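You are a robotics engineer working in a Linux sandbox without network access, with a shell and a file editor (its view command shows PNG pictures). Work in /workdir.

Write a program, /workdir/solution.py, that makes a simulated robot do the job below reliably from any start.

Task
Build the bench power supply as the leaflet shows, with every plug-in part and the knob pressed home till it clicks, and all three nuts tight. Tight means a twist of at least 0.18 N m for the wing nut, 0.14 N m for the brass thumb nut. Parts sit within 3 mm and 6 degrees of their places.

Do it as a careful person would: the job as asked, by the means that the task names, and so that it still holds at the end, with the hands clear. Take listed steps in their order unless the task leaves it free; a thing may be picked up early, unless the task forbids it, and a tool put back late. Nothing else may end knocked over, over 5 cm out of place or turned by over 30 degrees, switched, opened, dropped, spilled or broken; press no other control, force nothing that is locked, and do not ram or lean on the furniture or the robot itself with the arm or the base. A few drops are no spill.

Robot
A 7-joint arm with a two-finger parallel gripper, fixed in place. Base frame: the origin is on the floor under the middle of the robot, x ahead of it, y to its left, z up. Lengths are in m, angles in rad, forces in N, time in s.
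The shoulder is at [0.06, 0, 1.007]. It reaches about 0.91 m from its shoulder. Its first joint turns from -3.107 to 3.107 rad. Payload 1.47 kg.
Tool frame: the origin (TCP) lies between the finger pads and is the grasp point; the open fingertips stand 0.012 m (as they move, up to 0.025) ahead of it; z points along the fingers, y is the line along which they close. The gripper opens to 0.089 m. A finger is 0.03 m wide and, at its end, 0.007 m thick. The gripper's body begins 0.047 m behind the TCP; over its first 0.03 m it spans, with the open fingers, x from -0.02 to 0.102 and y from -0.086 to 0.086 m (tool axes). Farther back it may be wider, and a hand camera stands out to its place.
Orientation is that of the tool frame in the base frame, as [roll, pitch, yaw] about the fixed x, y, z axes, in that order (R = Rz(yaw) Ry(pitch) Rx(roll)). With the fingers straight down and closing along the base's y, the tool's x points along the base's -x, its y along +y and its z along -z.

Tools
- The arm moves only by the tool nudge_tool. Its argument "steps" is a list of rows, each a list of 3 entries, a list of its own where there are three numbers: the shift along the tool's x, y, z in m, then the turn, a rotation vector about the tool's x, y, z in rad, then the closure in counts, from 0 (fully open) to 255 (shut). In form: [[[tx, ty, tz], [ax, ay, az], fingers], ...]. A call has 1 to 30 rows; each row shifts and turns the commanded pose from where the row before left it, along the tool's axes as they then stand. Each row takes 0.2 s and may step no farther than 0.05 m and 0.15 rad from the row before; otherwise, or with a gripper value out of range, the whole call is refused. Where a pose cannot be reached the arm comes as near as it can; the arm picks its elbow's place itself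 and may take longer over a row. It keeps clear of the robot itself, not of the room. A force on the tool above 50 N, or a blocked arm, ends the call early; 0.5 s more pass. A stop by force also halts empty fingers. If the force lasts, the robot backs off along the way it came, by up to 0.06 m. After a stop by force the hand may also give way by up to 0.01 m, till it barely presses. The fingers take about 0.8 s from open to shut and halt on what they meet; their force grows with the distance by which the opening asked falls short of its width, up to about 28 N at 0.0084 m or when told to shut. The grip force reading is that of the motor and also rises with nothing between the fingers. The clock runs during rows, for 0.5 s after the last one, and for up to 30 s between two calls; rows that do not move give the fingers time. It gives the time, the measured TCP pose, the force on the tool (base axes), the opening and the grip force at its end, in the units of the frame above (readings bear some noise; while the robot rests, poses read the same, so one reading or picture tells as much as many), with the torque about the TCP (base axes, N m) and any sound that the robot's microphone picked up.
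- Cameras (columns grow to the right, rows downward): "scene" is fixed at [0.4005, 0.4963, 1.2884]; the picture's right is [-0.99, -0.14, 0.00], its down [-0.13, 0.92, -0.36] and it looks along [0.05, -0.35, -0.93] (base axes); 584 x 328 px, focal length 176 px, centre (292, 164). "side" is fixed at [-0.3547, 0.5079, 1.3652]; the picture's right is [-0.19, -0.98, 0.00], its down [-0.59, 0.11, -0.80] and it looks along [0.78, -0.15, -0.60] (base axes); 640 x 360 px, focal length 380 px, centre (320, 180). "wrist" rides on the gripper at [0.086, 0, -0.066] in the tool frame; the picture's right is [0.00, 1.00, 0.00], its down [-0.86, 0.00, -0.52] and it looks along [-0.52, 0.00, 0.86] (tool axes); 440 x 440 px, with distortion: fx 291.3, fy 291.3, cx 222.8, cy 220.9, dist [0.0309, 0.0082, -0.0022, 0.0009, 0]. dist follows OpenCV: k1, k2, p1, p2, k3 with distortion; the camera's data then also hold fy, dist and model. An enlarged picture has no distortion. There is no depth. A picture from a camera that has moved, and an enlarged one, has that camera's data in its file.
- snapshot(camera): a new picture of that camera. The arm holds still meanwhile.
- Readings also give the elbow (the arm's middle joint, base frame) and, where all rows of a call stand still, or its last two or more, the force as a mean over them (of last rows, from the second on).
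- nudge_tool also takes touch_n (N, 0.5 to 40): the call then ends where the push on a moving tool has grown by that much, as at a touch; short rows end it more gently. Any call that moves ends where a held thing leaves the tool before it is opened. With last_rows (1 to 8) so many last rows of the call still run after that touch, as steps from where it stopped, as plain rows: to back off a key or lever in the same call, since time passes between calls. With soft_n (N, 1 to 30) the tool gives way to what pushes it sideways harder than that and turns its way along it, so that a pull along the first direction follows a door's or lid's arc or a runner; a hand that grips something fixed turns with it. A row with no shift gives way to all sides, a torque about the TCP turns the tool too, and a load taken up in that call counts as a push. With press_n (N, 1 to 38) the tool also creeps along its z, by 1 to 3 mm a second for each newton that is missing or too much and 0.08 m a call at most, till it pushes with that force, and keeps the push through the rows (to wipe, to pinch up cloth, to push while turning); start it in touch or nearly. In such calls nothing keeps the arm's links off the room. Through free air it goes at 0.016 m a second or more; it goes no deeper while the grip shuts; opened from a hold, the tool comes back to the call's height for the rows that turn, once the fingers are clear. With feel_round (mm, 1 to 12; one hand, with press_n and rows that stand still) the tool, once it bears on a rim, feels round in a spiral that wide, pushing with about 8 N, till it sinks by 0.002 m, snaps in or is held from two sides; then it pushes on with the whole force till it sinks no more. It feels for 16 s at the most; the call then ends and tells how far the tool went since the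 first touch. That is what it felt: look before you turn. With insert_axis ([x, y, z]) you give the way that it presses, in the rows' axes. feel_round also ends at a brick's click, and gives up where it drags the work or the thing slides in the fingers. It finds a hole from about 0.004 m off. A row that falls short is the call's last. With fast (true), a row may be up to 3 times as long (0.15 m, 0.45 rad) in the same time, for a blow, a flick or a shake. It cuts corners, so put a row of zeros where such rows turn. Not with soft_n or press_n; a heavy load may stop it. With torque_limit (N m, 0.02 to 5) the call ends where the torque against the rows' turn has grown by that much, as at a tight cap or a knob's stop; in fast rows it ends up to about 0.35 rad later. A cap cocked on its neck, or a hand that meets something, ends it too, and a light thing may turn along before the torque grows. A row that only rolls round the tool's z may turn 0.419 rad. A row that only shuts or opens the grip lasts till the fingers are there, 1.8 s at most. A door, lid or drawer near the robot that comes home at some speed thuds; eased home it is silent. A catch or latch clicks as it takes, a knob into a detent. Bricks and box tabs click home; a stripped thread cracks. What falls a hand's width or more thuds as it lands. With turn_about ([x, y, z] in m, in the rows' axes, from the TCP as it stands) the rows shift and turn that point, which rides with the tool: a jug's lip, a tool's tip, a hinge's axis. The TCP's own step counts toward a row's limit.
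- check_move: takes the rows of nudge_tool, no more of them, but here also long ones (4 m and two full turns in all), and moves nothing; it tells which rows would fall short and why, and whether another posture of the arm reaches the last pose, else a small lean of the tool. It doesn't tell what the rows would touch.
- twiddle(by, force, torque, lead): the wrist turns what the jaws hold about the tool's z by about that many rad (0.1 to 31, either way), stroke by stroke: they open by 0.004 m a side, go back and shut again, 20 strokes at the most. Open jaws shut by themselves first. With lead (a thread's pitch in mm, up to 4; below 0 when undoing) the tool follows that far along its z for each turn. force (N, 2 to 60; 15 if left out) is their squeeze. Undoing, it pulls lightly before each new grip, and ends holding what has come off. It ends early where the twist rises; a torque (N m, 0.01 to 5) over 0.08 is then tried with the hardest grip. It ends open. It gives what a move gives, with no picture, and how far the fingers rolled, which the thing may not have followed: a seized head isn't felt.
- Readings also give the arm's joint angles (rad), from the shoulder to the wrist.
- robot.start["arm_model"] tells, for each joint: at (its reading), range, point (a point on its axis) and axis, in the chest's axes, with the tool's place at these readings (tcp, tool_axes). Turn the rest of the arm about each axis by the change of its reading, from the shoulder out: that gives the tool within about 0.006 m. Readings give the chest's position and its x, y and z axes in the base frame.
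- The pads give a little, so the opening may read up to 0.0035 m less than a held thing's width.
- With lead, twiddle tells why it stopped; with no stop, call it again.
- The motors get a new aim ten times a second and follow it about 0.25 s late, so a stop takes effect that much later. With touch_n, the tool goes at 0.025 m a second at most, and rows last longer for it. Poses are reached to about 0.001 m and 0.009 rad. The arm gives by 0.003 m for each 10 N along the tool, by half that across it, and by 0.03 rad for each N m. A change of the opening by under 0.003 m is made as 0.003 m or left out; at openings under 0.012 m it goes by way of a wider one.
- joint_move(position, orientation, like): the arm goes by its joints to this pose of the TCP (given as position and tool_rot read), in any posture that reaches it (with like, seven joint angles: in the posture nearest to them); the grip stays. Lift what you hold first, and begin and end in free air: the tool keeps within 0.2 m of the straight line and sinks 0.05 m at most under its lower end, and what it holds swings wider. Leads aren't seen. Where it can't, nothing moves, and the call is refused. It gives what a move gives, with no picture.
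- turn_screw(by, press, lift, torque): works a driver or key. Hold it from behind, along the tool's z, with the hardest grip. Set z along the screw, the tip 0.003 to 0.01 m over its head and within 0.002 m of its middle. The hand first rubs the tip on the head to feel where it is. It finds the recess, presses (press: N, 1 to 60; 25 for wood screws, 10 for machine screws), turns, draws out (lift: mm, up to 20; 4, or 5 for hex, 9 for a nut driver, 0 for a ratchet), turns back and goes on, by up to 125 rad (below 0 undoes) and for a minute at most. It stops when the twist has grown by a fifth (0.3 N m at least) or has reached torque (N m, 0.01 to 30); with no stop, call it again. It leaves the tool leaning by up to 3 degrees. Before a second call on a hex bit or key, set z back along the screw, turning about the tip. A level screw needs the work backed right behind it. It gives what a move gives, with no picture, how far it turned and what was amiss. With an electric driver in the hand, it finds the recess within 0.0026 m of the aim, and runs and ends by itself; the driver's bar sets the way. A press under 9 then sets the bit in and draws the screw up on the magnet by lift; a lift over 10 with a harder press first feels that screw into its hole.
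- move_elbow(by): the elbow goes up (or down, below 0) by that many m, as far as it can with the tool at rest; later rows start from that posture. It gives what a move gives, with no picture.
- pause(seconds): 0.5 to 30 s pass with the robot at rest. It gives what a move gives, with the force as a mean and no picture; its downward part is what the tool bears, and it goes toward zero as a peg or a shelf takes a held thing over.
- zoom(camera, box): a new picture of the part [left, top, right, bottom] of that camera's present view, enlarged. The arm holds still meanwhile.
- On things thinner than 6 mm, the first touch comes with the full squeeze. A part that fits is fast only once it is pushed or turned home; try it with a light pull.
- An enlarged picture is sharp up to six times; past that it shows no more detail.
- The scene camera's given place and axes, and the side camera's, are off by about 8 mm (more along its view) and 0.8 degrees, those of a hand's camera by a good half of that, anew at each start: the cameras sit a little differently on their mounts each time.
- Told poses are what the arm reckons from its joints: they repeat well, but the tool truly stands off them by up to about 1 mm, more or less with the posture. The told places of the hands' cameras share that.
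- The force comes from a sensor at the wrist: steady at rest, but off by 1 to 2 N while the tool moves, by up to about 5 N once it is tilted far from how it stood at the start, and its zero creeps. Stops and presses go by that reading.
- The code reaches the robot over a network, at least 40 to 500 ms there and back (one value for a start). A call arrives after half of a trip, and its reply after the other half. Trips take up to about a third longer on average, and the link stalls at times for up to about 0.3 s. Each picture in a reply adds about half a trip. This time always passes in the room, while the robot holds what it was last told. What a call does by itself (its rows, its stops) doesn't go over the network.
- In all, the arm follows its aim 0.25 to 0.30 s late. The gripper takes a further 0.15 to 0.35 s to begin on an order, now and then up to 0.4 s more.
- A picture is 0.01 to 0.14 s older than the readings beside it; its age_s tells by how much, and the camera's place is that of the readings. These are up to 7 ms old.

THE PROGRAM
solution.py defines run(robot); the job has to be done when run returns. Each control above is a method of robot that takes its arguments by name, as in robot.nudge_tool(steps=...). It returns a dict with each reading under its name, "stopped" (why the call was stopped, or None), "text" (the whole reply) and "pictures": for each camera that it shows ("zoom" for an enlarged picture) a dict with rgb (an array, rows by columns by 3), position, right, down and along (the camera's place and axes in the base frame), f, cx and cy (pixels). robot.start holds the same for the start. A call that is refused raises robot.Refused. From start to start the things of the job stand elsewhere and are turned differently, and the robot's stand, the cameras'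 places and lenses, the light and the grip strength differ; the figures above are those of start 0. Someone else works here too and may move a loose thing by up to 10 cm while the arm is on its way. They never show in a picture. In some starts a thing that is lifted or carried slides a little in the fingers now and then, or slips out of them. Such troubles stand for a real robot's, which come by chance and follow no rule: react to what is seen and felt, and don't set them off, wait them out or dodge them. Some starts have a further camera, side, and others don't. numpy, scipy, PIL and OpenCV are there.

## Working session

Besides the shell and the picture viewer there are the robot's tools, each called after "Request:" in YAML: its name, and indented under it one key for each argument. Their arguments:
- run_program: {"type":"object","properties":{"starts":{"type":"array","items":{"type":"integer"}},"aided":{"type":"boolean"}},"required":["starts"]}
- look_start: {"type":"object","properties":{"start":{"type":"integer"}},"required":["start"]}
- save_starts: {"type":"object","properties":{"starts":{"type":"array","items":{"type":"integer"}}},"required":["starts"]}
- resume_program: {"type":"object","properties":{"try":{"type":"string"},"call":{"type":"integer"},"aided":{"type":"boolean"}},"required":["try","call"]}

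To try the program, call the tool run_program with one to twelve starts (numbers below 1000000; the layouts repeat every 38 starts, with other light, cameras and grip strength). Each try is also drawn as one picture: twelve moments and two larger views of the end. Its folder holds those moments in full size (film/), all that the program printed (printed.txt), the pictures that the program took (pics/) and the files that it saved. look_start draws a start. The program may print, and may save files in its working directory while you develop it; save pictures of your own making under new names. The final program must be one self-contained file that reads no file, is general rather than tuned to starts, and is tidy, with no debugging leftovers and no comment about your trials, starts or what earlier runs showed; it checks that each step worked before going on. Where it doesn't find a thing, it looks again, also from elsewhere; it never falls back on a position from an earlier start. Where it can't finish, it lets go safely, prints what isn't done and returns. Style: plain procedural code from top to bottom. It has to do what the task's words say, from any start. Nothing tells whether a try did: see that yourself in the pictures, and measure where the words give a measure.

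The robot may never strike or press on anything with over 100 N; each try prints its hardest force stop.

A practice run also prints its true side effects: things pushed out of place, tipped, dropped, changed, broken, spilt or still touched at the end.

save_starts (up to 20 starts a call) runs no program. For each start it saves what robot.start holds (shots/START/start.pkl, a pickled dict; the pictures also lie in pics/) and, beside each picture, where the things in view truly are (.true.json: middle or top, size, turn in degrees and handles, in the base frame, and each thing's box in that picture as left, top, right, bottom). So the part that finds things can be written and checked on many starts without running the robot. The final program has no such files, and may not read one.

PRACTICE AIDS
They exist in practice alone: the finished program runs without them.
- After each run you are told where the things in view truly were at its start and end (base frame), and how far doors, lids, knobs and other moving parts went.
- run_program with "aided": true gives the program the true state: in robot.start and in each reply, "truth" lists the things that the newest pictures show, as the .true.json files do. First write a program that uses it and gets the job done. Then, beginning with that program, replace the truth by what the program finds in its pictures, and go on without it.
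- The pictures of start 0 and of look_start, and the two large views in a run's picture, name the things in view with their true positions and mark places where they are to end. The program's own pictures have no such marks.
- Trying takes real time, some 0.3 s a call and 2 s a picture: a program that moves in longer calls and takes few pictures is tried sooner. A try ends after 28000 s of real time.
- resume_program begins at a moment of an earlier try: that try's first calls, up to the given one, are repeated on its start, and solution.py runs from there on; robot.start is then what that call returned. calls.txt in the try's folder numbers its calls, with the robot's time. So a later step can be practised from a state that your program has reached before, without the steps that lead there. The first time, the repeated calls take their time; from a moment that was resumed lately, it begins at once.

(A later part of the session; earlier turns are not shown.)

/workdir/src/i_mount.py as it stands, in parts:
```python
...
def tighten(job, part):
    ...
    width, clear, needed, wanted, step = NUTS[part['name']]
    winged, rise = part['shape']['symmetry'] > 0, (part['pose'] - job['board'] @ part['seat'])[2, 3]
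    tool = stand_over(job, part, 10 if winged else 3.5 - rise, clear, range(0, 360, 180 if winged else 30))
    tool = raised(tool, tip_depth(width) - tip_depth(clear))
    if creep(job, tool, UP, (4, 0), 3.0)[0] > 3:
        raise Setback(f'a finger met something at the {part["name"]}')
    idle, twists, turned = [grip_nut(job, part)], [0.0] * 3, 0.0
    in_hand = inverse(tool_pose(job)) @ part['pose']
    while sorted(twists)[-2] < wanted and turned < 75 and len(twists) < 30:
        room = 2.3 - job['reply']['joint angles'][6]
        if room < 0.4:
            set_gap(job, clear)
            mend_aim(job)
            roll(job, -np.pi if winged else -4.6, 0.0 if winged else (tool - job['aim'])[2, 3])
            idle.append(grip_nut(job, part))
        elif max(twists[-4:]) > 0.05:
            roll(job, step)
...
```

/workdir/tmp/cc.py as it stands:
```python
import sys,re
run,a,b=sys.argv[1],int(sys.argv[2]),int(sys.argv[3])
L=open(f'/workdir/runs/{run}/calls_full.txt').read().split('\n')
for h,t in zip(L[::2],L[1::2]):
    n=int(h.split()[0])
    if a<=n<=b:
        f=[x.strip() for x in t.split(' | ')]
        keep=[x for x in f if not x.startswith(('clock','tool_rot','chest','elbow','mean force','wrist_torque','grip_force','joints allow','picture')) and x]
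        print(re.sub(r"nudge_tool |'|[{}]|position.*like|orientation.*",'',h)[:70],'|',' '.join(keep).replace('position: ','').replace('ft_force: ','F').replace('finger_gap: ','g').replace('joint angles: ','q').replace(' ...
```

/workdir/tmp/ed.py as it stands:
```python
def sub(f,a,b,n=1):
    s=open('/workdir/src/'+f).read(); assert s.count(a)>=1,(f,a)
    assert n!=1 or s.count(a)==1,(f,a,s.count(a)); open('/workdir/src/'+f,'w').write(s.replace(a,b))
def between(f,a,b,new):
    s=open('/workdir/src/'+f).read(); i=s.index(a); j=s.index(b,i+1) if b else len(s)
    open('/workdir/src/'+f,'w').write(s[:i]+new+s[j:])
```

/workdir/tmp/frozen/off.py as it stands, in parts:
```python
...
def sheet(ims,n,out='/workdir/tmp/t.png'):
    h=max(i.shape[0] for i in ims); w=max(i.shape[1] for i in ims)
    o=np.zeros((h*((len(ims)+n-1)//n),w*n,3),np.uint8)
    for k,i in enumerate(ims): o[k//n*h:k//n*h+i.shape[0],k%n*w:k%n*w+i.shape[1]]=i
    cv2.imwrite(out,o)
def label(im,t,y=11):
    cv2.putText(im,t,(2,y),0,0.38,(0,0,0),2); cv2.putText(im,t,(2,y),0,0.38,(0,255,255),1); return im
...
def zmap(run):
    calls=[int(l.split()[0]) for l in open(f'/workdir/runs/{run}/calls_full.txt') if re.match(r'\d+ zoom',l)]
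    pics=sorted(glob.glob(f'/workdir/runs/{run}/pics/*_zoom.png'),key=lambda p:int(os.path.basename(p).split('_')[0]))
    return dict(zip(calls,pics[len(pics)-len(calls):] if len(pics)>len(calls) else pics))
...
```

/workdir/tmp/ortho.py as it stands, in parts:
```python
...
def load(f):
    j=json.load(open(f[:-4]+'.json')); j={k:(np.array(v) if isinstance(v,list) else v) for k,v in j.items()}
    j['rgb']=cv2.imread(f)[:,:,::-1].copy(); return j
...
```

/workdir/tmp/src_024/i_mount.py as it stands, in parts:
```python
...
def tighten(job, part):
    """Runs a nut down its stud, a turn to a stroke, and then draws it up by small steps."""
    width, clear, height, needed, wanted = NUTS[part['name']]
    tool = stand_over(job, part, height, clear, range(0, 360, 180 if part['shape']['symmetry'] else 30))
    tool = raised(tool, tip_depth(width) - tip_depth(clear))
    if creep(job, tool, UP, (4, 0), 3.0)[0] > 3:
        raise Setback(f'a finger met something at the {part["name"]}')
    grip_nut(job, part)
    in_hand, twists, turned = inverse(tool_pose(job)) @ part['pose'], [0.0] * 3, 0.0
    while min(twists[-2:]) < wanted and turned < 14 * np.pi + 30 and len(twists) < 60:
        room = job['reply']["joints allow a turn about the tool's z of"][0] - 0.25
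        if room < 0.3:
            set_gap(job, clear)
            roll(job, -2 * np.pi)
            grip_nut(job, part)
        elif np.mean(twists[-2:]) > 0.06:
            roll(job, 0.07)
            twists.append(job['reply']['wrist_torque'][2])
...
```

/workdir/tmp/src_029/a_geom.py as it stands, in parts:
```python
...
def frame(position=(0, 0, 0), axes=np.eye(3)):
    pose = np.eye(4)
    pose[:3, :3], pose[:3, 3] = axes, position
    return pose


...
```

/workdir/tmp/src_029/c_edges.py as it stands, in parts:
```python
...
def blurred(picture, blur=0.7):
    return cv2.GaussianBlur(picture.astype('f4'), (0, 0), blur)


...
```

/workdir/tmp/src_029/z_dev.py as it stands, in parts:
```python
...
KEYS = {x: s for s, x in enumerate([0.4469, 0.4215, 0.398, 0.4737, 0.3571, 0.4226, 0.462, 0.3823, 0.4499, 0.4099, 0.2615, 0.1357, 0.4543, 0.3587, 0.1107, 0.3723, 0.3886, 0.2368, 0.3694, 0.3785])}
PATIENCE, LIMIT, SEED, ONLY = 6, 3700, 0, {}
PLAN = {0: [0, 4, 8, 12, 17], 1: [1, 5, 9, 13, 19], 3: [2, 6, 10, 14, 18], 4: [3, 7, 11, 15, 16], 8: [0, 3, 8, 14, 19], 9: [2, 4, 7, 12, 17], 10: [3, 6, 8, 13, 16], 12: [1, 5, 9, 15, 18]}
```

```bash
cd /workdir/tmp && python - <<'E'
from ed import *
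sub('i_mount.py',"len(twists) < 30","len(twists) < 60")
between('z_dev.py',"PATIENCE, LIMIT, SEED, ONLY","","PATIENCE, LIMIT, SEED, ONLY = 6, 5200, 0, {}\nPLAN = {}\n")
E
cd .. && ./build.sh z_dev && tail -3 solution.py && cd tmp && cat mc.py | head -40 && (timeout 500 python mc.py 0 6 > mc_a.txt & timeout 500 python mc.py 6 12 > mc_b.txt; wait; tail -n 12 mc_a.txt mc_b.txt | cut -c1-200)
```

```text
KEYS = {x: s for s, x in enumerate([0.4469, 0.4215, 0.398, 0.4737, 0.3571, 0.4226, 0.462, 0.3823, 0.4499, 0.4099, 0.2615, 0.1357, 0.4543, 0.3587, 0.1107, 0.3723, 0.3886, 0.2368, 0.3694, 0.3785])}
PATIENCE, LIMIT, SEED, ONLY = 6, 5200, 0, {}
PLAN = {}
from off import *
import collections
STARTS=[2,5,7,11,13,14,15,16,17,18,19,6]
def state(st,i):
    for c in sorted(glob.glob(f'/workdir/runs/028_start{st}/c[0-9]*.pkl')):
        s=pickle.load(open(c,'rb'))
        if s['held'] is None and s['parts'][i]['pose'] is not None and not s['parts'][i]['done'] and (i==0 or s['parts'][i-1]['done']): return s
def case(seed):
    rng=np.random.default_rng(seed)
    i=PARTS[seed%len(PARTS)]; st=STARTS[rng.integers(12)]
    s=state(st,i)
    if s is None: return None
    job=debug_load(None,s); part=job['parts'][i]; shape=part['shape']
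    maps=height_maps(job,part); rests=resting_turns(shape)
    side=rng.integers(len(rests))
    if i in (0,1,2,16): side=0 if rng.random()<.7 or i in (0,1) else 1
    if i==8: side=[3,5][rng.integers(2)]
    if i in (6,7,9,10,11) and side==0: side=3
    if i in (12,13): side=2
    for _ in range(200):
        p=middle_of(part)+(part['seat'][:3,3]-middle_of(part))*rng.random()**2+rng.normal(size=3)*45
        pose=frame(p,turn(UP,rng.uniform(0,360))@rests[side])@frame(-shape['middle'])
        pose[2,3]-=headroom(maps[0.7],pose,shape['hull'])
        low=apply(pose,shape['hull']); z=low[:,2].min()
        under=height_at(maps[0.7],p)
        if abs(z-under)<1 and z<13 and p[1]>-80 and p[0]>-440: break
    else: return None
    part['pose']=pose; seq=[]; t=time.time(); ok=False
    for n in range(7):
        try: m=choose_move(job,part)
        except Setback: seq.append('NONE'); break
        seq.append('%s%s%.2f/%s/%s/w%d'%('' if m['part'] is part else 'N',m['purpose'][0],m['risk'],debug_lean(m['tool']),debug_lean(m['end']),m['width']))
        if m['purpose']=='mount': ok=True; break
        m['part']['pose']=m['pose']; m['part']['shifts']+=m['purpose']=='shift'
    return ok,'%d s%d %s side%d at %s z%.0f %s %.0fs'%(seed,st,part['name'],side,np.round(p[:2]),z,' '.join(seq),time.time()-t)
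if __name__=='__main__':
    PARTS=eval(sys.argv[3]) if len(sys.argv)>3 else list(range(20))
    for seed in range(int(sys.argv[1]),int(sys.argv[2])):
        r=case(seed)
        if r: print('ok  ' if r[0] else 'FAIL',r[1],flush=True)
==> mc_a.txt <==
ok   0 s19 rubber pad side0 at [-347.  152.] z-0 m0.17/0/0/w54 0s
ok   1 s14 transformer side0 at [-338.  139.] z-0 m0.02/0/0/w58 2s
ok   2 s19 clamp disc side0 at [-289.  230.] z13 m0.08/0/0/w48 1s
ok   3 s18 wing nut side0 at [-172.  188.] z-0 m0.01/0/0/w3 1s
ok   4 s17 capacitor side2 at [228. 104.] z-0 t0.12/36h/53l/w25 m0.01/0/0/w25 2s
ok   5 s17 capacitor side2 at [304. 162.] z0 t0.11/29l/60h/w25 m0.01/0/0/w25 1s

==> mc_b.txt <==
ok   6 s14 rectifier side2 at [-309.   63.] z0 t0.07/29l/60h/w28 m0.01/0/0/w28 3s
ok   7 s6 terminal block side2 at [261.  72.] z0 h0.25/29l/60h/w13 m0.01/0/0/w13 1s
ok   8 s17 regulator card side3 at [227. 143.] z-0 s0.37/0/0/w60 m0.36/51h/37l/w51 6s
ok   9 s14 orange relay side5 at [283. 128.] z0 t0.08/45h/45l/w28 m0.01/0/0/w28 1s
ok   10 s18 white relay side5 at [255. 114.] z0 t0.15/36l/52h/w28 m0.01/0/0/w28 1s
ok   11 s5 purple relay side3 at [300. -28.] z-0 t0.07/29l/60h/w28 m0.01/0/0/w28 1s
```

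```bash
cd /workdir && cp -r src tmp/src_030; df -h /workdir | tail -1; du -sh runs
```

```text
/dev/vda        252G  7.1G   75G   9% /
5.4G	runs
```

Request:
run_program:
  starts: [20,21,22,23,24,25,26,27,28,29,30,31]

```text
start 20: the program ran to its end; ended at 40 s after 24 calls; force stops 0; side effects: none; picture: runs/030_start20/film.png
truly, at the start (base frame, m): red rubber pad middle [0.162, 0.685, 0.762], turned -45.0 degrees; copper ring transformer middle [0.098, 0.622, 0.765], turned -45.0 degrees; steel clamp disc middle [0.035, 0.558, 0.764], turned -45.0 degrees; white spacer middle [0.428, 0.046, 0.757], turned 49.0 degrees; white spacer middle [0.414, 0.122, 0.768], turned 170.0 degrees; black meter panel middle [0.254, 0.296, 0.77], turned -45.0 degrees; orange plug-in relay middle [0.657, 0.116, 0.758], turned -45.0 degrees; white plug-in relay middle [0.499, 0.118, 0.761], turned 97.0 degrees; purple plug-in relay middle [0.547, 0.307, 0.774], turned -45.0 degrees; red blade fuse middle [0.16, 0.423, 0.756], turned 118.0 degrees; yellow blade fuse middle [0.231, 0.561, 0.756], turned 128.0 degrees; finned rectifier middle [0.137, 0.565, 0.765], turned 67.0 degrees; green regulator card middle [0.59, 0.144, 0.782], turned -45.0 degrees; green terminal block middle [0.634, 0.145, 0.757], turned 28.0 degrees; blue can capacitor middle [0.435, 0.176, 0.764], turned 129.0 degrees; blue can capacitor middle [0.601, 0.203, 0.764], turned 28.0 degrees
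truly, at the end (base frame, m): red rubber pad middle [0.162, 0.685, 0.762], turned -45.0 degrees; copper ring transformer middle [0.098, 0.622, 0.765], turned -45.0 degrees; steel clamp disc middle [0.035, 0.558, 0.764], turned -45.0 degrees; white spacer middle [0.428, 0.046, 0.757], turned 49.0 degrees; white spacer middle [0.414, 0.122, 0.768], turned 170.0 degrees; black meter panel middle [0.254, 0.296, 0.77], turned -45.0 degrees; orange plug-in relay middle [0.657, 0.116, 0.758], turned -45.0 degrees; white plug-in relay middle [0.499, 0.118, 0.761], turned 97.0 degrees; purple plug-in relay middle [0.547, 0.307, 0.774], turned -45.0 degrees; red blade fuse middle [0.16, 0.423, 0.756], turned 118.0 degrees; yellow blade fuse middle [0.231, 0.561, 0.756], turned 128.0 degrees; finned rectifier middle [0.137, 0.565, 0.765], turned 67.0 degrees; green regulator card middle [0.59, 0.144, 0.782], turned -45.0 degrees; green terminal block middle [0.634, 0.145, 0.757], turned 28.0 degrees; blue can capacitor middle [0.435, 0.176, 0.764], turned 129.0 degrees; blue can capacitor middle [0.601, 0.203, 0.764], turned 28.0 degrees
Stopped: the board is nowhere to be seen
Not done: rubber pad, transformer, clamp disc, wing nut, capacitor, capacitor, rectifier, terminal block, regulator card, orange relay, white relay, purple relay, yellow fuse, red fuse, spacer, spacer, meter panel, thumb nut, thumb nut, knob

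start 21: the program ran to its end; ended at 1647 s after 1119 calls; force stops 0; side effects: none; picture: runs/030_start21/film.png
truly, at the start (base frame, m): red rubber pad middle [0.233, 0.614, 0.762], turned -45.0 degrees; copper ring transformer middle [0.141, 0.589, 0.765], turned -29.0 degrees; steel clamp disc middle [0.105, 0.487, 0.764], turned -45.0 degrees; white spacer middle [0.549, 0.228, 0.768], turned 172.0 degrees; white spacer middle [0.693, 0.044, 0.768], turned -141.0 degrees; black meter panel middle [0.325, 0.226, 0.77], turned -45.0 degrees; wing nut middle [0.293, 0.507, 0.757], turned 65.0 degrees; orange plug-in relay middle [0.66, 0.194, 0.774], turned -45.0 degrees; white plug-in relay middle [0.577, 0.059, 0.761], turned 65.0 degrees; purple plug-in relay middle [0.754, 0.131, 0.761], turned 39.0 degrees; red blade fuse middle [0.325, 0.614, 0.749], turned 135.0 degrees; yellow blade fuse middle [0.167, 0.475, 0.756], turned 115.0 degrees; finned rectifier middle [0.366, 0.538, 0.765], turned 58.0 degrees; green regulator card middle [0.66, 0.074, 0.782], turned -45.0 degrees; green terminal block middle [0.489, 0.06, 0.757], turned 55.0 degrees; blue can capacitor middle [0.533, 0.157, 0.764], turned 15.0 degrees
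truly, at the end (base frame, m): red rubber pad middle [0.404, 0.442, 0.764], turned -43.0 degrees; copper ring transformer middle [0.404, 0.442, 0.78], turned -30.0 degrees; steel clamp disc middle [0.404, 0.442, 0.797], turned -49.0 degrees; white spacer middle [0.342, 0.349, 0.78], turned 176.0 degrees; white spacer middle [0.448, 0.243, 0.78], turned -137.0 degrees; black meter panel middle [0.395, 0.296, 0.807], turned -45.0 degrees; wing nut middle [0.404, 0.442, 0.808], turned 50.0 degrees; orange plug-in relay middle [0.427, 0.346, 0.786], turned -45.0 degrees; white plug-in relay middle [0.454, 0.318, 0.786], turned -45.0 degrees; purple plug-in relay middle [0.481, 0.292, 0.786], turned -45.0 degrees; red blade fuse middle [0.35, 0.404, 0.779], turned -45.0 degrees; yellow blade fuse middle [0.382, 0.371, 0.779], turned -45.0 degrees; finned rectifier middle [0.456, 0.399, 0.783], turned -45.0 degrees; green regulator card middle [0.551, 0.29, 0.795], turned -45.0 degrees; green terminal block middle [0.499, 0.237, 0.78], turned -45.0 degrees; blue can capacitor middle [0.491, 0.364, 0.784], turned -18.0 degrees
wing nut: the wing nut is not where it was seen
regulator card: the regulator card slipped out of the fingers
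The power supply is built.

start 22: the program ran to its end; ended at 1721 s after 1078 calls; force stops 0; side effects: none; picture: runs/030_start22/film.png
truly, at the start (base frame, m): red rubber pad middle [0.233, 0.685, 0.762], turned -45.0 degrees; copper ring transformer middle [0.169, 0.622, 0.765], turned -45.0 degrees; steel clamp disc middle [0.105, 0.558, 0.764], turned -45.0 degrees; white spacer middle [0.428, 0.176, 0.768], turned 46.0 degrees; white spacer middle [0.678, 0.09, 0.768], turned 68.0 degrees; black meter panel middle [0.325, 0.296, 0.77], turned -45.0 degrees; wing nut middle [0.12, 0.486, 0.757], turned 37.0 degrees; orange plug-in relay middle [0.634, 0.065, 0.761], turned -61.0 degrees; white plug-in relay middle [0.558, 0.077, 0.761], turned -114.0 degrees; purple plug-in relay middle [0.761, 0.206, 0.761], turned 162.0 degrees; red blade fuse middle [0.159, 0.448, 0.756], turned 108.0 degrees; yellow blade fuse middle [0.33, 0.646, 0.756], turned 48.0 degrees; finned rectifier middle [0.234, 0.404, 0.765], turned 26.0 degrees; green regulator card middle [0.66, 0.144, 0.782], turned -45.0 degrees; green terminal block middle [0.664, 0.019, 0.746], turned -4.0 degrees; blue can capacitor middle [0.664, 0.345, 0.759], turned 45.0 degrees
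truly, at the end (base frame, m): red rubber pad middle [0.404, 0.514, 0.764], turned -40.0 degrees; copper ring transformer middle [0.403, 0.513, 0.78], turned -31.0 degrees; steel clamp disc middle [0.403, 0.514, 0.797], turned -39.0 degrees; white spacer middle [0.447, 0.315, 0.78], turned 45.0 degrees; white spacer middle [0.342, 0.421, 0.78], turned 82.0 degrees; black meter panel middle [0.395, 0.368, 0.807], turned -45.0 degrees; wing nut middle [0.403, 0.513, 0.808], turned -23.0 degrees; orange plug-in relay middle [0.427, 0.417, 0.786], turned -45.0 degrees; white plug-in relay middle [0.454, 0.39, 0.786], turned -45.0 degrees; purple plug-in relay middle [0.481, 0.363, 0.786], turned -45.0 degrees; red blade fuse middle [0.349, 0.476, 0.779], turned -45.0 degrees; yellow blade fuse middle [0.382, 0.443, 0.779], turned -45.0 degrees; finned rectifier middle [0.456, 0.471, 0.783], turned -45.0 degrees; green regulator card middle [0.551, 0.362, 0.794], turned -45.0 degrees; green terminal block middle [0.499, 0.308, 0.78], turned -45.0 degrees; blue can capacitor middle [0.522, 0.404, 0.784], turned 44.0 degrees
The power supply is built.

start 23: the program ran to its end; ended at 1900 s after 1261 calls; force stops 0; side effects: none; picture: runs/030_start23/film.png
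truly, at the start (base frame, m): red rubber pad middle [0.499, 0.27, 0.762], turned -90.0 degrees; copper ring transformer middle [0.415, 0.346, 0.761], turned -104.0 degrees; steel clamp disc middle [0.319, 0.27, 0.764], turned -90.0 degrees; white spacer middle [0.332, -0.227, 0.768], turned -116.0 degrees; white spacer middle [0.414, -0.483, 0.757], turned -5.0 degrees; black meter panel middle [0.289, -0.07, 0.77], turned -90.0 degrees; wing nut middle [0.398, 0.172, 0.757], turned 143.0 degrees; orange plug-in relay middle [0.356, -0.388, 0.761], turned 75.0 degrees; white plug-in relay middle [0.301, -0.359, 0.761], turned 130.0 degrees; purple plug-in relay middle [0.228, -0.258, 0.756], turned -163.0 degrees; red blade fuse middle [0.45, 0.209, 0.756], turned -142.0 degrees; yellow blade fuse middle [0.308, 0.193, 0.756], turned 81.0 degrees; finned rectifier middle [0.456, 0.116, 0.765], turned -21.0 degrees; green regulator card middle [0.419, -0.415, 0.782], turned -90.0 degrees; green terminal block middle [0.511, -0.492, 0.746], turned -163.0 degrees; blue can capacitor middle [0.454, -0.235, 0.764], turned 13.0 degrees
truly, at the end (base frame, m): red rubber pad middle [0.497, 0.028, 0.764], turned -90.0 degrees; copper ring transformer middle [0.498, 0.028, 0.78], turned -100.0 degrees; steel clamp disc middle [0.498, 0.028, 0.797], turned -88.0 degrees; white spacer middle [0.388, 0.006, 0.78], turned -149.0 degrees; white spacer middle [0.389, -0.145, 0.78], turned -3.0 degrees; black meter panel middle [0.389, -0.069, 0.807], turned -90.0 degrees; wing nut middle [0.497, 0.028, 0.808], turned -164.0 degrees; orange plug-in relay middle [0.446, -0.057, 0.786], turned -90.0 degrees; white plug-in relay middle [0.446, -0.095, 0.786], turned -90.0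 degrees; purple plug-in relay middle [0.446, -0.133, 0.786], turned -90.0 degrees; red blade fuse middle [0.432, 0.039, 0.779], turned -90.0 degrees; yellow blade fuse middle [0.432, -0.008, 0.779], turned -90.0 degrees; finned rectifier middle [0.504, -0.039, 0.783], turned 90.0 degrees; green regulator card middle [0.494, -0.183, 0.794], turned -90.0 degrees; green terminal block middle [0.42, -0.185, 0.78], turned -90.0 degrees; blue can capacitor middle [0.504, -0.133, 0.784], turned 51.0 degrees
regulator card: the regulator card is not where it was seen
meter panel: the meter panel is not where it was seen
thumb nut: the thumb nut slipped out of the fingers
The power supply is built.

start 24: the program ran to its end; ended at 2148 s after 1292 calls; force stops 0; side effects: none; picture: runs/030_start24/film.png
truly, at the start (base frame, m): red rubber pad middle [0.127, 0.721, 0.762], turned -45.0 degrees; copper ring transformer middle [0.003, 0.699, 0.762], turned -112.0 degrees; steel clamp disc middle [-0.001, 0.593, 0.764], turned -45.0 degrees; white spacer middle [0.417, 0.106, 0.768], turned 97.0 degrees; white spacer middle [0.617, 0.211, 0.768], turned 2.0 degrees; black meter panel middle [0.218, 0.332, 0.77], turned -45.0 degrees; wing nut middle [0.109, 0.574, 0.757], turned -159.0 degrees; orange plug-in relay middle [0.614, 0.142, 0.757], turned -45.0 degrees; white plug-in relay middle [0.523, 0.279, 0.761], turned -127.0 degrees; purple plug-in relay middle [0.371, 0.146, 0.761], turned -129.0 degrees; red blade fuse middle [0.145, 0.674, 0.758], turned -130.0 degrees; yellow blade fuse middle [0.227, 0.612, 0.756], turned -47.0 degrees; finned rectifier middle [0.212, 0.689, 0.765], turned -36.0 degrees; green regulator card middle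 [0.554, 0.18, 0.782], turned -45.0 degrees; green terminal block middle [0.494, 0.171, 0.757], turned 66.0 degrees; blue can capacitor middle [0.685, 0.206, 0.758], turned -25.0 degrees
truly, at the end (base frame, m): red rubber pad middle [0.297, 0.547, 0.764], turned -46.0 degrees; copper ring transformer middle [0.297, 0.548, 0.78], turned -105.0 degrees; steel clamp disc middle [0.298, 0.548, 0.797], turned -45.0 degrees; white spacer middle [0.236, 0.455, 0.78], turned 86.0 degrees; white spacer middle [0.341, 0.349, 0.78], turned 2.0 degrees; black meter panel middle [0.289, 0.401, 0.807], turned -45.0 degrees; wing nut middle [0.297, 0.547, 0.808], turned -157.0 degrees; orange plug-in relay middle [0.321, 0.451, 0.786], turned -45.0 degrees; white plug-in relay middle [0.348, 0.424, 0.786], turned -45.0 degrees; purple plug-in relay middle [0.375, 0.397, 0.786], turned -45.0 degrees; red blade fuse middle [0.243, 0.509, 0.779], turned 135.0 degrees; yellow blade fuse middle [0.276, 0.477, 0.779], turned -45.0 degrees; finned rectifier middle [0.35, 0.505, 0.783], turned 135.0 degrees; green regulator card middle [0.444, 0.396, 0.795], turned -45.0 degrees; green terminal block middle [0.393, 0.342, 0.779], turned 135.0 degrees; blue can capacitor middle [0.416, 0.438, 0.784], turned 61.0 degrees
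wing nut: the wing nut slipped out of the fingers
capacitor: the capacitor slipped out of the fingers
purple relay: the purple relay slipped out of the fingers
spacer: the spacer slipped out of the fingers
The power supply is built.

start 25: the program ran to its end; ended at 1827 s after 1254 calls; force stops 0; side effects: none; picture: runs/030_start25/film.png
truly, at the start (base frame, m): red rubber pad middle [0.549, 0.32, 0.762], turned -90.0 degrees; copper ring transformer middle [0.357, 0.397, 0.761], turned -15.0 degrees; steel clamp disc middle [0.369, 0.32, 0.764], turned -90.0 degrees; white spacer middle [0.432, -0.203, 0.768], turned 24.0 degrees; white spacer middle [0.484, -0.308, 0.768], turned -155.0 degrees; black meter panel middle [0.339, -0.02, 0.77], turned -90.0 degrees; wing nut middle [0.488, 0.268, 0.757], turned 35.0 degrees; orange plug-in relay middle [0.456, -0.273, 0.761], turned 73.0 degrees; white plug-in relay middle [0.522, -0.402, 0.761], turned 19.0 degrees; purple plug-in relay middle [0.597, -0.225, 0.761], turned 155.0 degrees; red blade fuse middle [0.417, 0.26, 0.756], turned -76.0 degrees; yellow blade fuse middle [0.345, 0.121, 0.756], turned 171.0 degrees; finned rectifier middle [0.559, 0.194, 0.765], turned -9.0 degrees; green regulator card middle [0.469, -0.365, 0.782], turned -90.0 degrees; green terminal block middle [0.421, -0.453, 0.746], turned -38.0 degrees; blue can capacitor middle [0.479, -0.22, 0.772], turned -90.0 degrees
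truly, at the end (base frame, m): red rubber pad middle [0.548, 0.077, 0.764], turned -93.0 degrees; copper ring transformer middle [0.548, 0.077, 0.78], turned -10.0 degrees; steel clamp disc middle [0.548, 0.077, 0.797], turned -83.0 degrees; white spacer middle [0.439, 0.055, 0.78], turned 18.0 degrees; white spacer middle [0.439, -0.095, 0.78], turned -157.0 degrees; black meter panel middle [0.439, -0.02, 0.807], turned -90.0 degrees; wing nut middle [0.548, 0.077, 0.808], turned -27.0 degrees; orange plug-in relay middle [0.497, -0.008, 0.786], turned -90.0 degrees; white plug-in relay middle [0.496, -0.046, 0.786], turned -90.0 degrees; purple plug-in relay middle [0.497, -0.084, 0.786], turned -90.0 degrees; red blade fuse middle [0.483, 0.088, 0.779], turned -90.0 degrees; yellow blade fuse middle [0.483, 0.042, 0.779], turned -90.0 degrees; finned rectifier middle [0.555, 0.01, 0.783], turned -90.0 degrees; green regulator card middle [0.545, -0.134, 0.794], turned -90.0 degrees; green terminal block middle [0.471, -0.136, 0.78], turned -90.0 degrees; blue can capacitor middle [0.555, -0.084, 0.784], turned -89.0 degrees
white relay: the white relay is not where it was seen
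meter panel: the views of the meter panel do not agree
meter panel: the meter panel is not seen on its seat
knob: the knob slipped out of the fingers
The power supply is built.

start 26: the program ran to its end; ended at 1853 s after 1084 calls; force stops 0; side effects: none; picture: runs/030_start26/film.png
truly, at the start (base frame, m): red rubber pad middle [0.549, 0.32, 0.762], turned -90.0 degrees; copper ring transformer middle [0.459, 0.32, 0.765], turned -90.0 degrees; steel clamp disc middle [0.369, 0.32, 0.764], turned -90.0 degrees; white spacer middle [0.594, -0.4, 0.768], turned -36.0 degrees; white spacer middle [0.335, -0.393, 0.768], turned 91.0 degrees; black meter panel middle [0.339, -0.02, 0.77], turned -90.0 degrees; wing nut middle [0.344, 0.135, 0.757], turned -64.0 degrees; orange plug-in relay middle [0.375, -0.338, 0.761], turned 5.0 degrees; white plug-in relay middle [0.467, -0.319, 0.761], turned 2.0 degrees; purple plug-in relay middle [0.516, -0.211, 0.761], turned -67.0 degrees; red blade fuse middle [0.397, 0.194, 0.756], turned 56.0 degrees; yellow blade fuse middle [0.477, 0.221, 0.756], turned 7.0 degrees; finned rectifier middle [0.45, 0.259, 0.765], turned 26.0 degrees; green regulator card middle [0.469, -0.365, 0.782], turned -90.0 degrees; green terminal block middle [0.493, -0.43, 0.754], turned -90.0 degrees; blue can capacitor middle [0.317, -0.22, 0.764], turned 178.0 degrees
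truly, at the end (base frame, m): red rubber pad middle [0.548, 0.076, 0.764], turned -83.0 degrees; copper ring transformer middle [0.548, 0.076, 0.78], turned -98.0 degrees; steel clamp disc middle [0.548, 0.076, 0.797], turned -95.0 degrees; white spacer middle [0.438, -0.095, 0.78], turned 37.0 degrees; white spacer middle [0.439, 0.054, 0.78], turned 89.0 degrees; black meter panel middle [0.439, -0.021, 0.807], turned -90.0 degrees; wing nut middle [0.548, 0.077, 0.808], turned -155.0 degrees; orange plug-in relay middle [0.496, -0.008, 0.786], turned -90.0 degrees; white plug-in relay middle [0.496, -0.046, 0.786], turned -90.0 degrees; purple plug-in relay middle [0.496, -0.084, 0.786], turned -90.0 degrees; red blade fuse middle [0.483, 0.088, 0.779], turned -90.0 degrees; yellow blade fuse middle [0.483, 0.042, 0.779], turned -90.0 degrees; finned rectifier middle [0.555, 0.01, 0.783], turned 90.0 degrees; green regulator card middle [0.544, -0.134, 0.794], turned -90.0 degrees; green terminal block middle [0.47, -0.136, 0.78], turned -90.0 degrees; blue can capacitor middle [0.554, -0.04, 0.784], turned -142.0 degrees
white relay: the white relay does not sit in the fingers as it should
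red fuse: the fingers closed to 0 mm instead of 29 mm
The power supply is built.

start 27: the program ran to its end; ended at 1828 s after 1102 calls; force stops 0; side effects: none; picture: runs/030_start27/film.png
truly, at the start (base frame, m): red rubber pad middle [0.233, 0.614, 0.762], turned -45.0 degrees; copper ring transformer middle [0.169, 0.551, 0.765], turned -45.0 degrees; steel clamp disc middle [0.105, 0.487, 0.764], turned -45.0 degrees; white spacer middle [0.728, 0.165, 0.768], turned -14.0 degrees; white spacer middle [0.697, -0.003, 0.757], turned -6.0 degrees; black meter panel middle [0.325, 0.226, 0.77], turned -45.0 degrees; wing nut middle [0.205, 0.376, 0.757], turned -93.0 degrees; orange plug-in relay middle [0.572, 0.05, 0.761], turned -27.0 degrees; white plug-in relay middle [0.771, 0.109, 0.761], turned -58.0 degrees; purple plug-in relay middle [0.623, 0.285, 0.761], turned 52.0 degrees; red blade fuse middle [0.212, 0.488, 0.756], turned 93.0 degrees; yellow blade fuse middle [0.238, 0.522, 0.756], turned -76.0 degrees; finned rectifier middle [0.301, 0.511, 0.765], turned 43.0 degrees; green regulator card middle [0.66, 0.074, 0.782], turned -45.0 degrees; green terminal block middle [0.622, 0.134, 0.757], turned 75.0 degrees; blue can capacitor middle [0.524, -0.001, 0.764], turned -4.0 degrees
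truly, at the end (base frame, m): red rubber pad middle [0.405, 0.442, 0.764], turned -54.0 degrees; copper ring transformer middle [0.405, 0.442, 0.78], turned -31.0 degrees; steel clamp disc middle [0.405, 0.442, 0.797], turned -52.0 degrees; white spacer middle [0.448, 0.243, 0.78], turned 1.0 degrees; white spacer middle [0.343, 0.349, 0.78], turned 1.0 degrees; black meter panel middle [0.396, 0.296, 0.807], turned -45.0 degrees; wing nut middle [0.405, 0.442, 0.808], turned -110.0 degrees; orange plug-in relay middle [0.428, 0.345, 0.786], turned -45.0 degrees; white plug-in relay middle [0.455, 0.318, 0.786], turned -45.0 degrees; purple plug-in relay middle [0.482, 0.291, 0.786], turned -45.0 degrees; red blade fuse middle [0.351, 0.404, 0.779], turned -45.0 degrees; yellow blade fuse middle [0.383, 0.371, 0.779], turned -45.0 degrees; finned rectifier middle [0.457, 0.399, 0.783], turned -45.0 degrees; green regulator card middle [0.551, 0.289, 0.795], turned -45.0 degrees; green terminal block middle [0.5, 0.236, 0.78], turned -45.0 degrees; blue can capacitor middle [0.492, 0.363, 0.784], turned -70.0 degrees
The power supply is built.

start 28: the program ran to its end; ended at 2327 s after 1358 calls; force stops 0; side effects: none; picture: runs/030_start28/film.png
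truly, at the start (base frame, m): red rubber pad middle [0.233, 0.685, 0.762], turned -45.0 degrees; copper ring transformer middle [0.151, 0.641, 0.765], turned 105.0 degrees; steel clamp disc middle [0.105, 0.558, 0.764], turned -45.0 degrees; white spacer middle [0.502, 0.061, 0.768], turned -1.0 degrees; white spacer middle [0.596, 0.172, 0.768], turned -140.0 degrees; black meter panel middle [0.325, 0.296, 0.77], turned -45.0 degrees; wing nut middle [0.268, 0.414, 0.757], turned -118.0 degrees; orange plug-in relay middle [0.591, 0.122, 0.761], turned 93.0 degrees; white plug-in relay middle [0.72, 0.168, 0.761], turned 111.0 degrees; purple plug-in relay middle [0.684, 0.294, 0.761], turned 122.0 degrees; red blade fuse middle [0.131, 0.493, 0.756], turned 7.0 degrees; yellow blade fuse middle [0.184, 0.556, 0.756], turned 177.0 degrees; finned rectifier middle [0.317, 0.614, 0.765], turned 50.0 degrees; green regulator card middle [0.66, 0.144, 0.782], turned -45.0 degrees; green terminal block middle [0.705, 0.095, 0.754], turned -45.0 degrees; blue can capacitor middle [0.582, 0.278, 0.764], turned -116.0 degrees
truly, at the end (base frame, m): red rubber pad middle [0.404, 0.514, 0.764], turned -47.0 degrees; copper ring transformer middle [0.404, 0.514, 0.78], turned 122.0 degrees; steel clamp disc middle [0.403, 0.514, 0.797], turned -46.0 degrees; white spacer middle [0.342, 0.42, 0.78], turned 11.0 degrees; white spacer middle [0.447, 0.314, 0.78], turned -141.0 degrees; black meter panel middle [0.394, 0.368, 0.807], turned -45.0 degrees; wing nut middle [0.404, 0.513, 0.808], turned -123.0 degrees; orange plug-in relay middle [0.427, 0.417, 0.786], turned -45.0 degrees; white plug-in relay middle [0.454, 0.39, 0.786], turned -45.0 degrees; purple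 plug-in relay middle [0.481, 0.363, 0.786], turned -45.0 degrees; red blade fuse middle [0.35, 0.475, 0.779], turned -45.0 degrees; yellow blade fuse middle [0.382, 0.442, 0.779], turned -45.0 degrees; finned rectifier middle [0.456, 0.471, 0.783], turned -45.0 degrees; green regulator card middle [0.55, 0.361, 0.795], turned -45.0 degrees; green terminal block middle [0.499, 0.308, 0.78], turned -45.0 degrees; blue can capacitor middle [0.491, 0.435, 0.784], turned 157.0 degrees
capacitor: the capacitor slipped out of the fingers
white relay: the white relay slipped out of the fingers
spacer: the spacer is not seen on its seat
spacer: the spacer is not seen on its seat
spacer: the spacer is not seen on its seat
spacer: the spacer is not seen on its seat
The power supply is built.

start 29: the program ran to its end; ended at 1787 s after 1163 calls; force stops 0; side effects: none; picture: runs/030_start29/film.png
truly, at the start (base frame, m): red rubber pad middle [0.549, 0.32, 0.762], turned -90.0 degrees; copper ring transformer middle [0.462, 0.377, 0.765], turned 34.0 degrees; steel clamp disc middle [0.369, 0.32, 0.764], turned -90.0 degrees; white spacer middle [0.313, -0.409, 0.768], turned 152.0 degrees; white spacer middle [0.457, -0.428, 0.757], turned 139.0 degrees; black meter panel middle [0.339, -0.02, 0.77], turned -90.0 degrees; wing nut middle [0.341, 0.114, 0.758], turned 126.0 degrees; orange plug-in relay middle [0.412, -0.362, 0.761], turned -4.0 degrees; white plug-in relay middle [0.446, -0.306, 0.761], turned 34.0 degrees; purple plug-in relay middle [0.565, -0.186, 0.765], turned 89.0 degrees; red blade fuse middle [0.594, 0.169, 0.756], turned -87.0 degrees; yellow blade fuse middle [0.523, 0.198, 0.756], turned -122.0 degrees; finned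 rectifier middle [0.384, 0.19, 0.765], turned 15.0 degrees; green regulator card middle [0.469, -0.365, 0.782], turned -90.0 degrees; green terminal block middle [0.364, -0.41, 0.757], turned -85.0 degrees; blue can capacitor middle [0.426, -0.238, 0.763], turned 22.0 degrees
truly, at the end (base frame, m): red rubber pad middle [0.549, 0.077, 0.764], turned -102.0 degrees; copper ring transformer middle [0.549, 0.077, 0.78], turned 19.0 degrees; steel clamp disc middle [0.549, 0.078, 0.797], turned -86.0 degrees; white spacer middle [0.44, 0.055, 0.78], turned 158.0 degrees; white spacer middle [0.44, -0.095, 0.78], turned 126.0 degrees; black meter panel middle [0.439, -0.02, 0.807], turned -90.0 degrees; wing nut middle [0.549, 0.077, 0.808], turned 78.0 degrees; orange plug-in relay middle [0.497, -0.008, 0.786], turned -90.0 degrees; white plug-in relay middle [0.497, -0.046, 0.786], turned -90.0 degrees; purple plug-in relay middle [0.497, -0.084, 0.786], turned -90.0 degrees; red blade fuse middle [0.484, 0.088, 0.779], turned -90.0 degrees; yellow blade fuse middle [0.484, 0.042, 0.779], turned -90.0 degrees; finned rectifier middle [0.555, 0.01, 0.783], turned 90.0 degrees; green regulator card middle [0.545, -0.134, 0.794], turned -90.0 degrees; green terminal block middle [0.471, -0.136, 0.78], turned -90.0 degrees; blue can capacitor middle [0.555, -0.084, 0.784], turned 47.0 degrees
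wing nut: the wing nut slipped out of the fingers
wing nut: the wing nut stands 8 mm above its seat
wing nut: the fingers closed to 14 mm on the wing nut
The power supply is built.

start 30: the program ran to its end; ended at 2093 s after 1370 calls; force stops 0; side effects: none; picture: runs/030_start30/film.png
truly, at the start (base frame, m): red rubber pad middle [0.303, 0.614, 0.762], turned -45.0 degrees; copper ring transformer middle [0.195, 0.59, 0.765], turned -54.0 degrees; steel clamp disc middle [0.176, 0.487, 0.764], turned -45.0 degrees; white spacer middle [0.768, 0.201, 0.768], turned 14.0 degrees; white spacer middle [0.701, 0.199, 0.768], turned 98.0 degrees; black meter panel middle [0.395, 0.226, 0.77], turned -45.0 degrees; wing nut middle [0.313, 0.33, 0.757], turned -2.0 degrees; orange plug-in relay middle [0.786, 0.019, 0.75], turned 11.0 degrees; white plug-in relay middle [0.606, 0.014, 0.761], turned -103.0 degrees; purple plug-in relay middle [0.556, -0.019, 0.757], turned -135.0 degrees; red blade fuse middle [0.424, 0.543, 0.756], turned 45.0 degrees; yellow blade fuse middle [0.342, 0.444, 0.756], turned 80.0 degrees; finned rectifier middle [0.393, 0.601, 0.765], turned 27.0 degrees; green regulator card middle [0.731, 0.074, 0.782], turned -45.0 degrees; green terminal block middle [0.693, -0.01, 0.757], turned 38.0 degrees; blue can capacitor middle [0.634, 0.194, 0.764], turned 156.0 degrees
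truly, at the end (base frame, m): red rubber pad middle [0.475, 0.442, 0.764], turned -35.0 degrees; copper ring transformer middle [0.474, 0.442, 0.78], turned -36.0 degrees; steel clamp disc middle [0.475, 0.442, 0.797], turned -40.0 degrees; white spacer middle [0.413, 0.349, 0.78], turned 35.0 degrees; white spacer middle [0.519, 0.243, 0.78], turned 109.0 degrees; black meter panel middle [0.465, 0.297, 0.807], turned -45.0 degrees; wing nut middle [0.475, 0.442, 0.808], turned -99.0 degrees; orange plug-in relay middle [0.498, 0.346, 0.786], turned -45.0 degrees; white plug-in relay middle [0.525, 0.319, 0.786], turned -45.0 degrees; purple plug-in relay middle [0.552, 0.292, 0.786], turned -45.0 degrees; red blade fuse middle [0.421, 0.404, 0.779], turned -45.0 degrees; yellow blade fuse middle [0.453, 0.371, 0.779], turned -45.0 degrees; finned rectifier middle [0.527, 0.4, 0.783], turned 135.0 degrees; green regulator card middle [0.621, 0.291, 0.795], turned -45.0 degrees; green terminal block middle [0.57, 0.237, 0.78], turned 135.0 degrees; blue can capacitor middle [0.562, 0.364, 0.784], turned 151.0 degrees
meter panel: the meter panel slipped out of the fingers
meter panel: the views of the meter panel do not agree
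meter panel: the views of the meter panel do not agree
meter panel: the meter panel is not where it was seen
meter panel: the meter panel is nowhere to be seen
thumb nut: the thumb nut slipped out of the fingers
The power supply is built.

start 31: the program ran to its end; ended at 33 s after 24 calls; force stops 0; side effects: none; picture: runs/030_start31/film.png
truly, at the start (base frame, m): red rubber pad middle [0.197, 0.721, 0.762], turned -45.0 degrees; copper ring transformer middle [0.115, 0.687, 0.765], turned 106.0 degrees; steel clamp disc middle [0.07, 0.593, 0.764], turned -45.0 degrees; white spacer middle [0.644, 0.329, 0.768], turned 131.0 degrees; white spacer middle [0.541, 0.153, 0.768], turned -136.0 degrees; black meter panel middle [0.289, 0.332, 0.77], turned -45.0 degrees; wing nut middle [0.17, 0.546, 0.758], turned 127.0 degrees; orange plug-in relay middle [0.577, 0.255, 0.761], turned 27.0 degrees; white plug-in relay middle [0.534, 0.235, 0.761], turned 50.0 degrees; purple plug-in relay middle [0.579, 0.384, 0.761], turned -35.0 degrees; red blade fuse middle [0.246, 0.608, 0.756], turned -6.0 degrees; yellow blade fuse middle [0.135, 0.479, 0.756], turned -56.0 degrees; finned rectifier middle [0.222, 0.641, 0.765], turned 33.0 degrees; green regulator card middle [0.625, 0.18, 0.782], turned -45.0 degrees; green terminal block middle [0.689, 0.136, 0.754], turned -44.0 degrees; blue can capacitor middle [0.524, 0.066, 0.763], turned 13.0 degrees
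truly, at the end (base frame, m): red rubber pad middle [0.197, 0.721, 0.762], turned -45.0 degrees; copper ring transformer middle [0.115, 0.687, 0.765], turned 106.0 degrees; steel clamp disc middle [0.07, 0.593, 0.764], turned -45.0 degrees; white spacer middle [0.644, 0.329, 0.768], turned 131.0 degrees; white spacer middle [0.541, 0.153, 0.768], turned -136.0 degrees; black meter panel middle [0.289, 0.332, 0.77], turned -45.0 degrees; wing nut middle [0.17, 0.546, 0.758], turned 127.0 degrees; orange plug-in relay middle [0.577, 0.255, 0.761], turned 27.0 degrees; white plug-in relay middle [0.534, 0.235, 0.761], turned 50.0 degrees; purple plug-in relay middle [0.579, 0.384, 0.761], turned -35.0 degrees; red blade fuse middle [0.246, 0.608, 0.756], turned -6.0 degrees; yellow blade fuse middle [0.135, 0.479, 0.756], turned -56.0 degrees; finned rectifier middle [0.222, 0.641, 0.765], turned 33.0 degrees; green regulator card middle [0.625, 0.18, 0.782], turned -45.0 degrees; green terminal block middle [0.689, 0.136, 0.754], turned -44.0 degrees; blue can capacitor middle [0.524, 0.066, 0.763], turned 13.0 degrees
Stopped: the board is nowhere to be seen
Not done: rubber pad, transformer, clamp disc, wing nut, capacitor, capacitor, rectifier, terminal block, regulator card, orange relay, white relay, purple relay, yellow fuse, red fuse, spacer, spacer, meter panel, thumb nut, thumb nut, knob
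```

```bash
cd /workdir/tmp; cat ../runs/030_start20/log.txt ../runs/030_start31/log.txt; python - <<'E'
from off import *
ims=[]
for run in ('030_start20','030_start31'):
    z=zmap(run); ims+=[label(cv2.resize(cv2.imread(z[k]),(280,280)),run[-2:]+' '+str(k)) for k in sorted(z)[:6]]
sheet(ims,6)
E
python cc.py 030_start20 1 8 150
```

```text
   7 REFUSED [-1.14 -0.75 -0.    2.3   0.    1.07 -0.  ] [-0.342, -0.749, -0.009, 2.3, -0.002, 1.07, 0.003]
  14 REFUSED [-1.14 -0.93 -0.    2.15  0.    1.42 -0.  ] [-0.342, -0.93, -0.007, 2.149, -0.002, 1.419, 0.0]
  23   creep 0 [ 0.15 -0.21  0.55] [0. 0. 0.] [-0.1, 0.1, -0.1] None
  24 CHECKPOINT end clock 40 cpu 2 real 38 mem 130
   7 REFUSED [-1.13 -0.75  0.    2.3   0.    1.07 -0.  ] [-0.34, -0.752, -0.009, 2.3, -0.005, 1.073, 0.005]
  14 REFUSED [-1.13 -0.93  0.    2.15  0.    1.42 -0.  ] [-0.337, -0.932, -0.005, 2.145, -0.007, 1.426, 0.005]
  23   creep 0 [0.3  0.01 0.59] [-0.04  0.09  0.06] [0.1, -0.4, -0.6] None
  24 CHECKPOINT end clock 32 cpu 2 real 35 mem 130
1 joint_move : [0.38278867011348877, -0.7511124366350724, -0.000247772 | [0.4017 0.1366 1.1652] F[-0.1 -0.1 0.2] g0.0888 q[0.374 -0.75 0.003 2.3 0.009 1.072 -0.012]
2 zoom camera: wrist, box: [0, 0, 440, 440]  | 1.02 times; it has an f cx and cy of its own
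3 joint_move : [1.0460137858713334, -0.7511124366350728, -0.0002477727 | [0.2441 0.3176 1.1656] F[-0.1 -0.3 -0.1] g0.0888 q[1.021 -0.752 0.016 2.3 0.019 1.075 -0.017]
4 zoom camera: wrist, box: [0, 0, 440, 440]  | 1.02 times; it has an f cx and cy of its own
5 joint_move : [-0.3502496157241299, -0.7511124366350725, -0.000247772 | [0.4059 -0.1271 1.1654] F[-0.3 0.0 0.1] g0.0888 q[-0.342 -0.749 -0.009 2.3 -0.002 1.07 0.003]
6 zoom camera: wrist, box: [0, 0, 440, 440]  | 1.02 times; it has an f cx and cy of its own
8 joint_move : [0.38241459016814044, -0.931665154979141, -0.0004110824 | [0.3169 0.103 1.2362] F[-0.3 0.2 -0.2] g0.0888 q[0.372 -0.93 0.003 2.149 0.007 1.421 -0.01]
```

View /workdir/tmp/t.png

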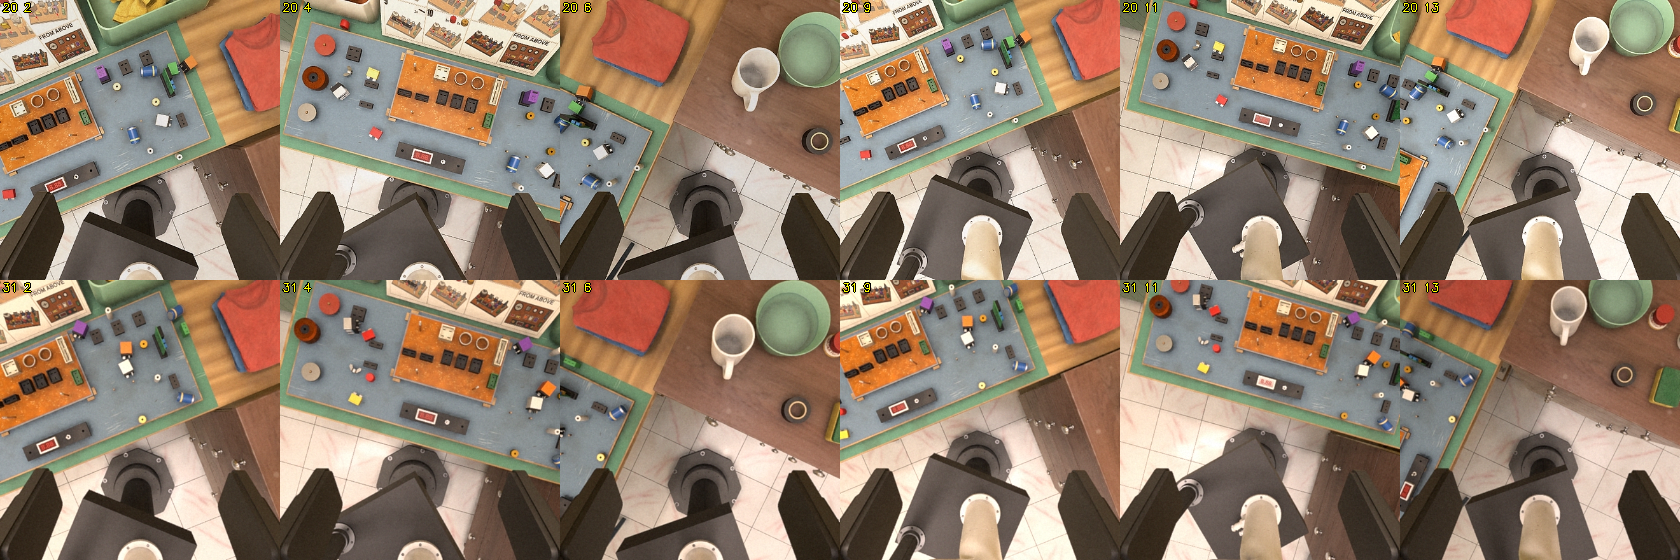

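```bash
cd /workdir/tmp && cat > t4.py <<'E'
from off import *
def rawview(run,k):
    p=zmap(run)[k][:-4]; d=json.load(open(p+'.json')); rgb=cv2.imread(p+'.png')[...,::-1].copy()
    axes=Rotation.from_matrix(np.array([d['right'],d['down'],d['along']]).T).as_matrix()
    return dict(rgb=rgb,f=d['f'],centre=np.array([d['cx'],d['cy']])-.5,camera=frame(np.array(d['position'])*1000,axes))
if __name__=='__main__':
  ims=[]
  for run in ('030_start20','030_start31'):
    for k in (4,11,18):
        view=rawview(run,k); tone=blurred(view['rgb']); red,green,blue=np.moveaxis(tone+5,2,0)
        orange=((red>1.3*green)&(green>1.35*blue)).astype('u1'); plate=(blue>1.12*red)&(blue>0.98*green)
        orange=cv2.morphologyEx(orange,cv2.MORPH_CLOSE,np.ones((5,5)))
        ims.append(np.dstack([plate*255,0*plate,orange*255]).astype('u1'))
        print(run,k,tone[175,120],tone[150,230])
  sheet(ims,3)
E
python t4.py; grep -n "def blurred" -A6 ../src/c_edges.py
```

```text
030_start20 4 [154.26 165.88 171.85] [97.21 65.92 48.37]
030_start20 11 [147.02 158.44 164.07] [110.83 117.91 123.49]
030_start20 18 [132.02 140.97 146.73] [213.64 119.95  52.29]
030_start31 4 [129.74 131.25 131.33] [226.   130.43  60.21]
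030_start31 11 [211.53 175.92 131.66] [96.02 93.4  92.06]
030_start31 18 [133.12 141.62 143.12] [208.87 112.63  51.81]
17:def blurred(picture, blur=0.7):
18-    return cv2.GaussianBlur(picture.astype('f4'), (0, 0), blur)
19-
20-
21-def colours_along(view, lines, blur):
22-    """The picture's colours at the pixels of these lines."""
23-    pixels = np.clip(lines, 0, np.array(view['rgb'].shape[1::-1]) - 1).astype('f4')
```

```bash
cd /workdir/tmp && python - <<'E'
from off import *
for r in sorted(glob.glob('/workdir/runs/0[23][089]_*')):
    cs=sorted(glob.glob(r+'/c[0-9]*.pkl'))
    if cs and r.split('/')[-1][:3] in ('028','029','030'):
        s=pickle.load(open(cs[0],'rb')); print(r.split('/')[-1][4:].replace('start',''),s['cast'][[0,2]],end='; ')
E
```

```text
11 [1.04 0.94]; 13 [1.05 0.91]; 14 [1.02 0.95]; 15 [0.9  0.96]; 16 [1.03 0.93]; 17 [1.02 0.99]; 18 [1.05 0.95]; 19 [1.   0.95]; 2 [1.06 0.96]; 5 [1.02 0.94]; 6 [1.02 0.95]; 7 [1.04 0.93]; 0 [1.02 0.98]; 1 [1.01 0.94]; 10 [1.02 0.98]; 12 [1.02 0.95]; 15 [0.9  0.96]; 19 [1.   0.95]; 3 [1.   0.93]; 4 [0.98 0.98]; 6 [1.01 0.95]; 7 [1.04 0.93]; 8 [0.95 0.97]; 9 [0.97 1.01]; 20 [1. 1.]; 21 [1.01 1.  ]; 22 [1.07 0.93]; 23 [0.99 0.98]; 24 [0.95 0.99]; 25 [0.97 0.98]; 26 [1.01 0.94]; 27 [1.02 0.91]; 28 [0.99 1.01]; 29 [1.   0.94]; 30 [0.98 0.97]; 31 [1. 1.]; 
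```

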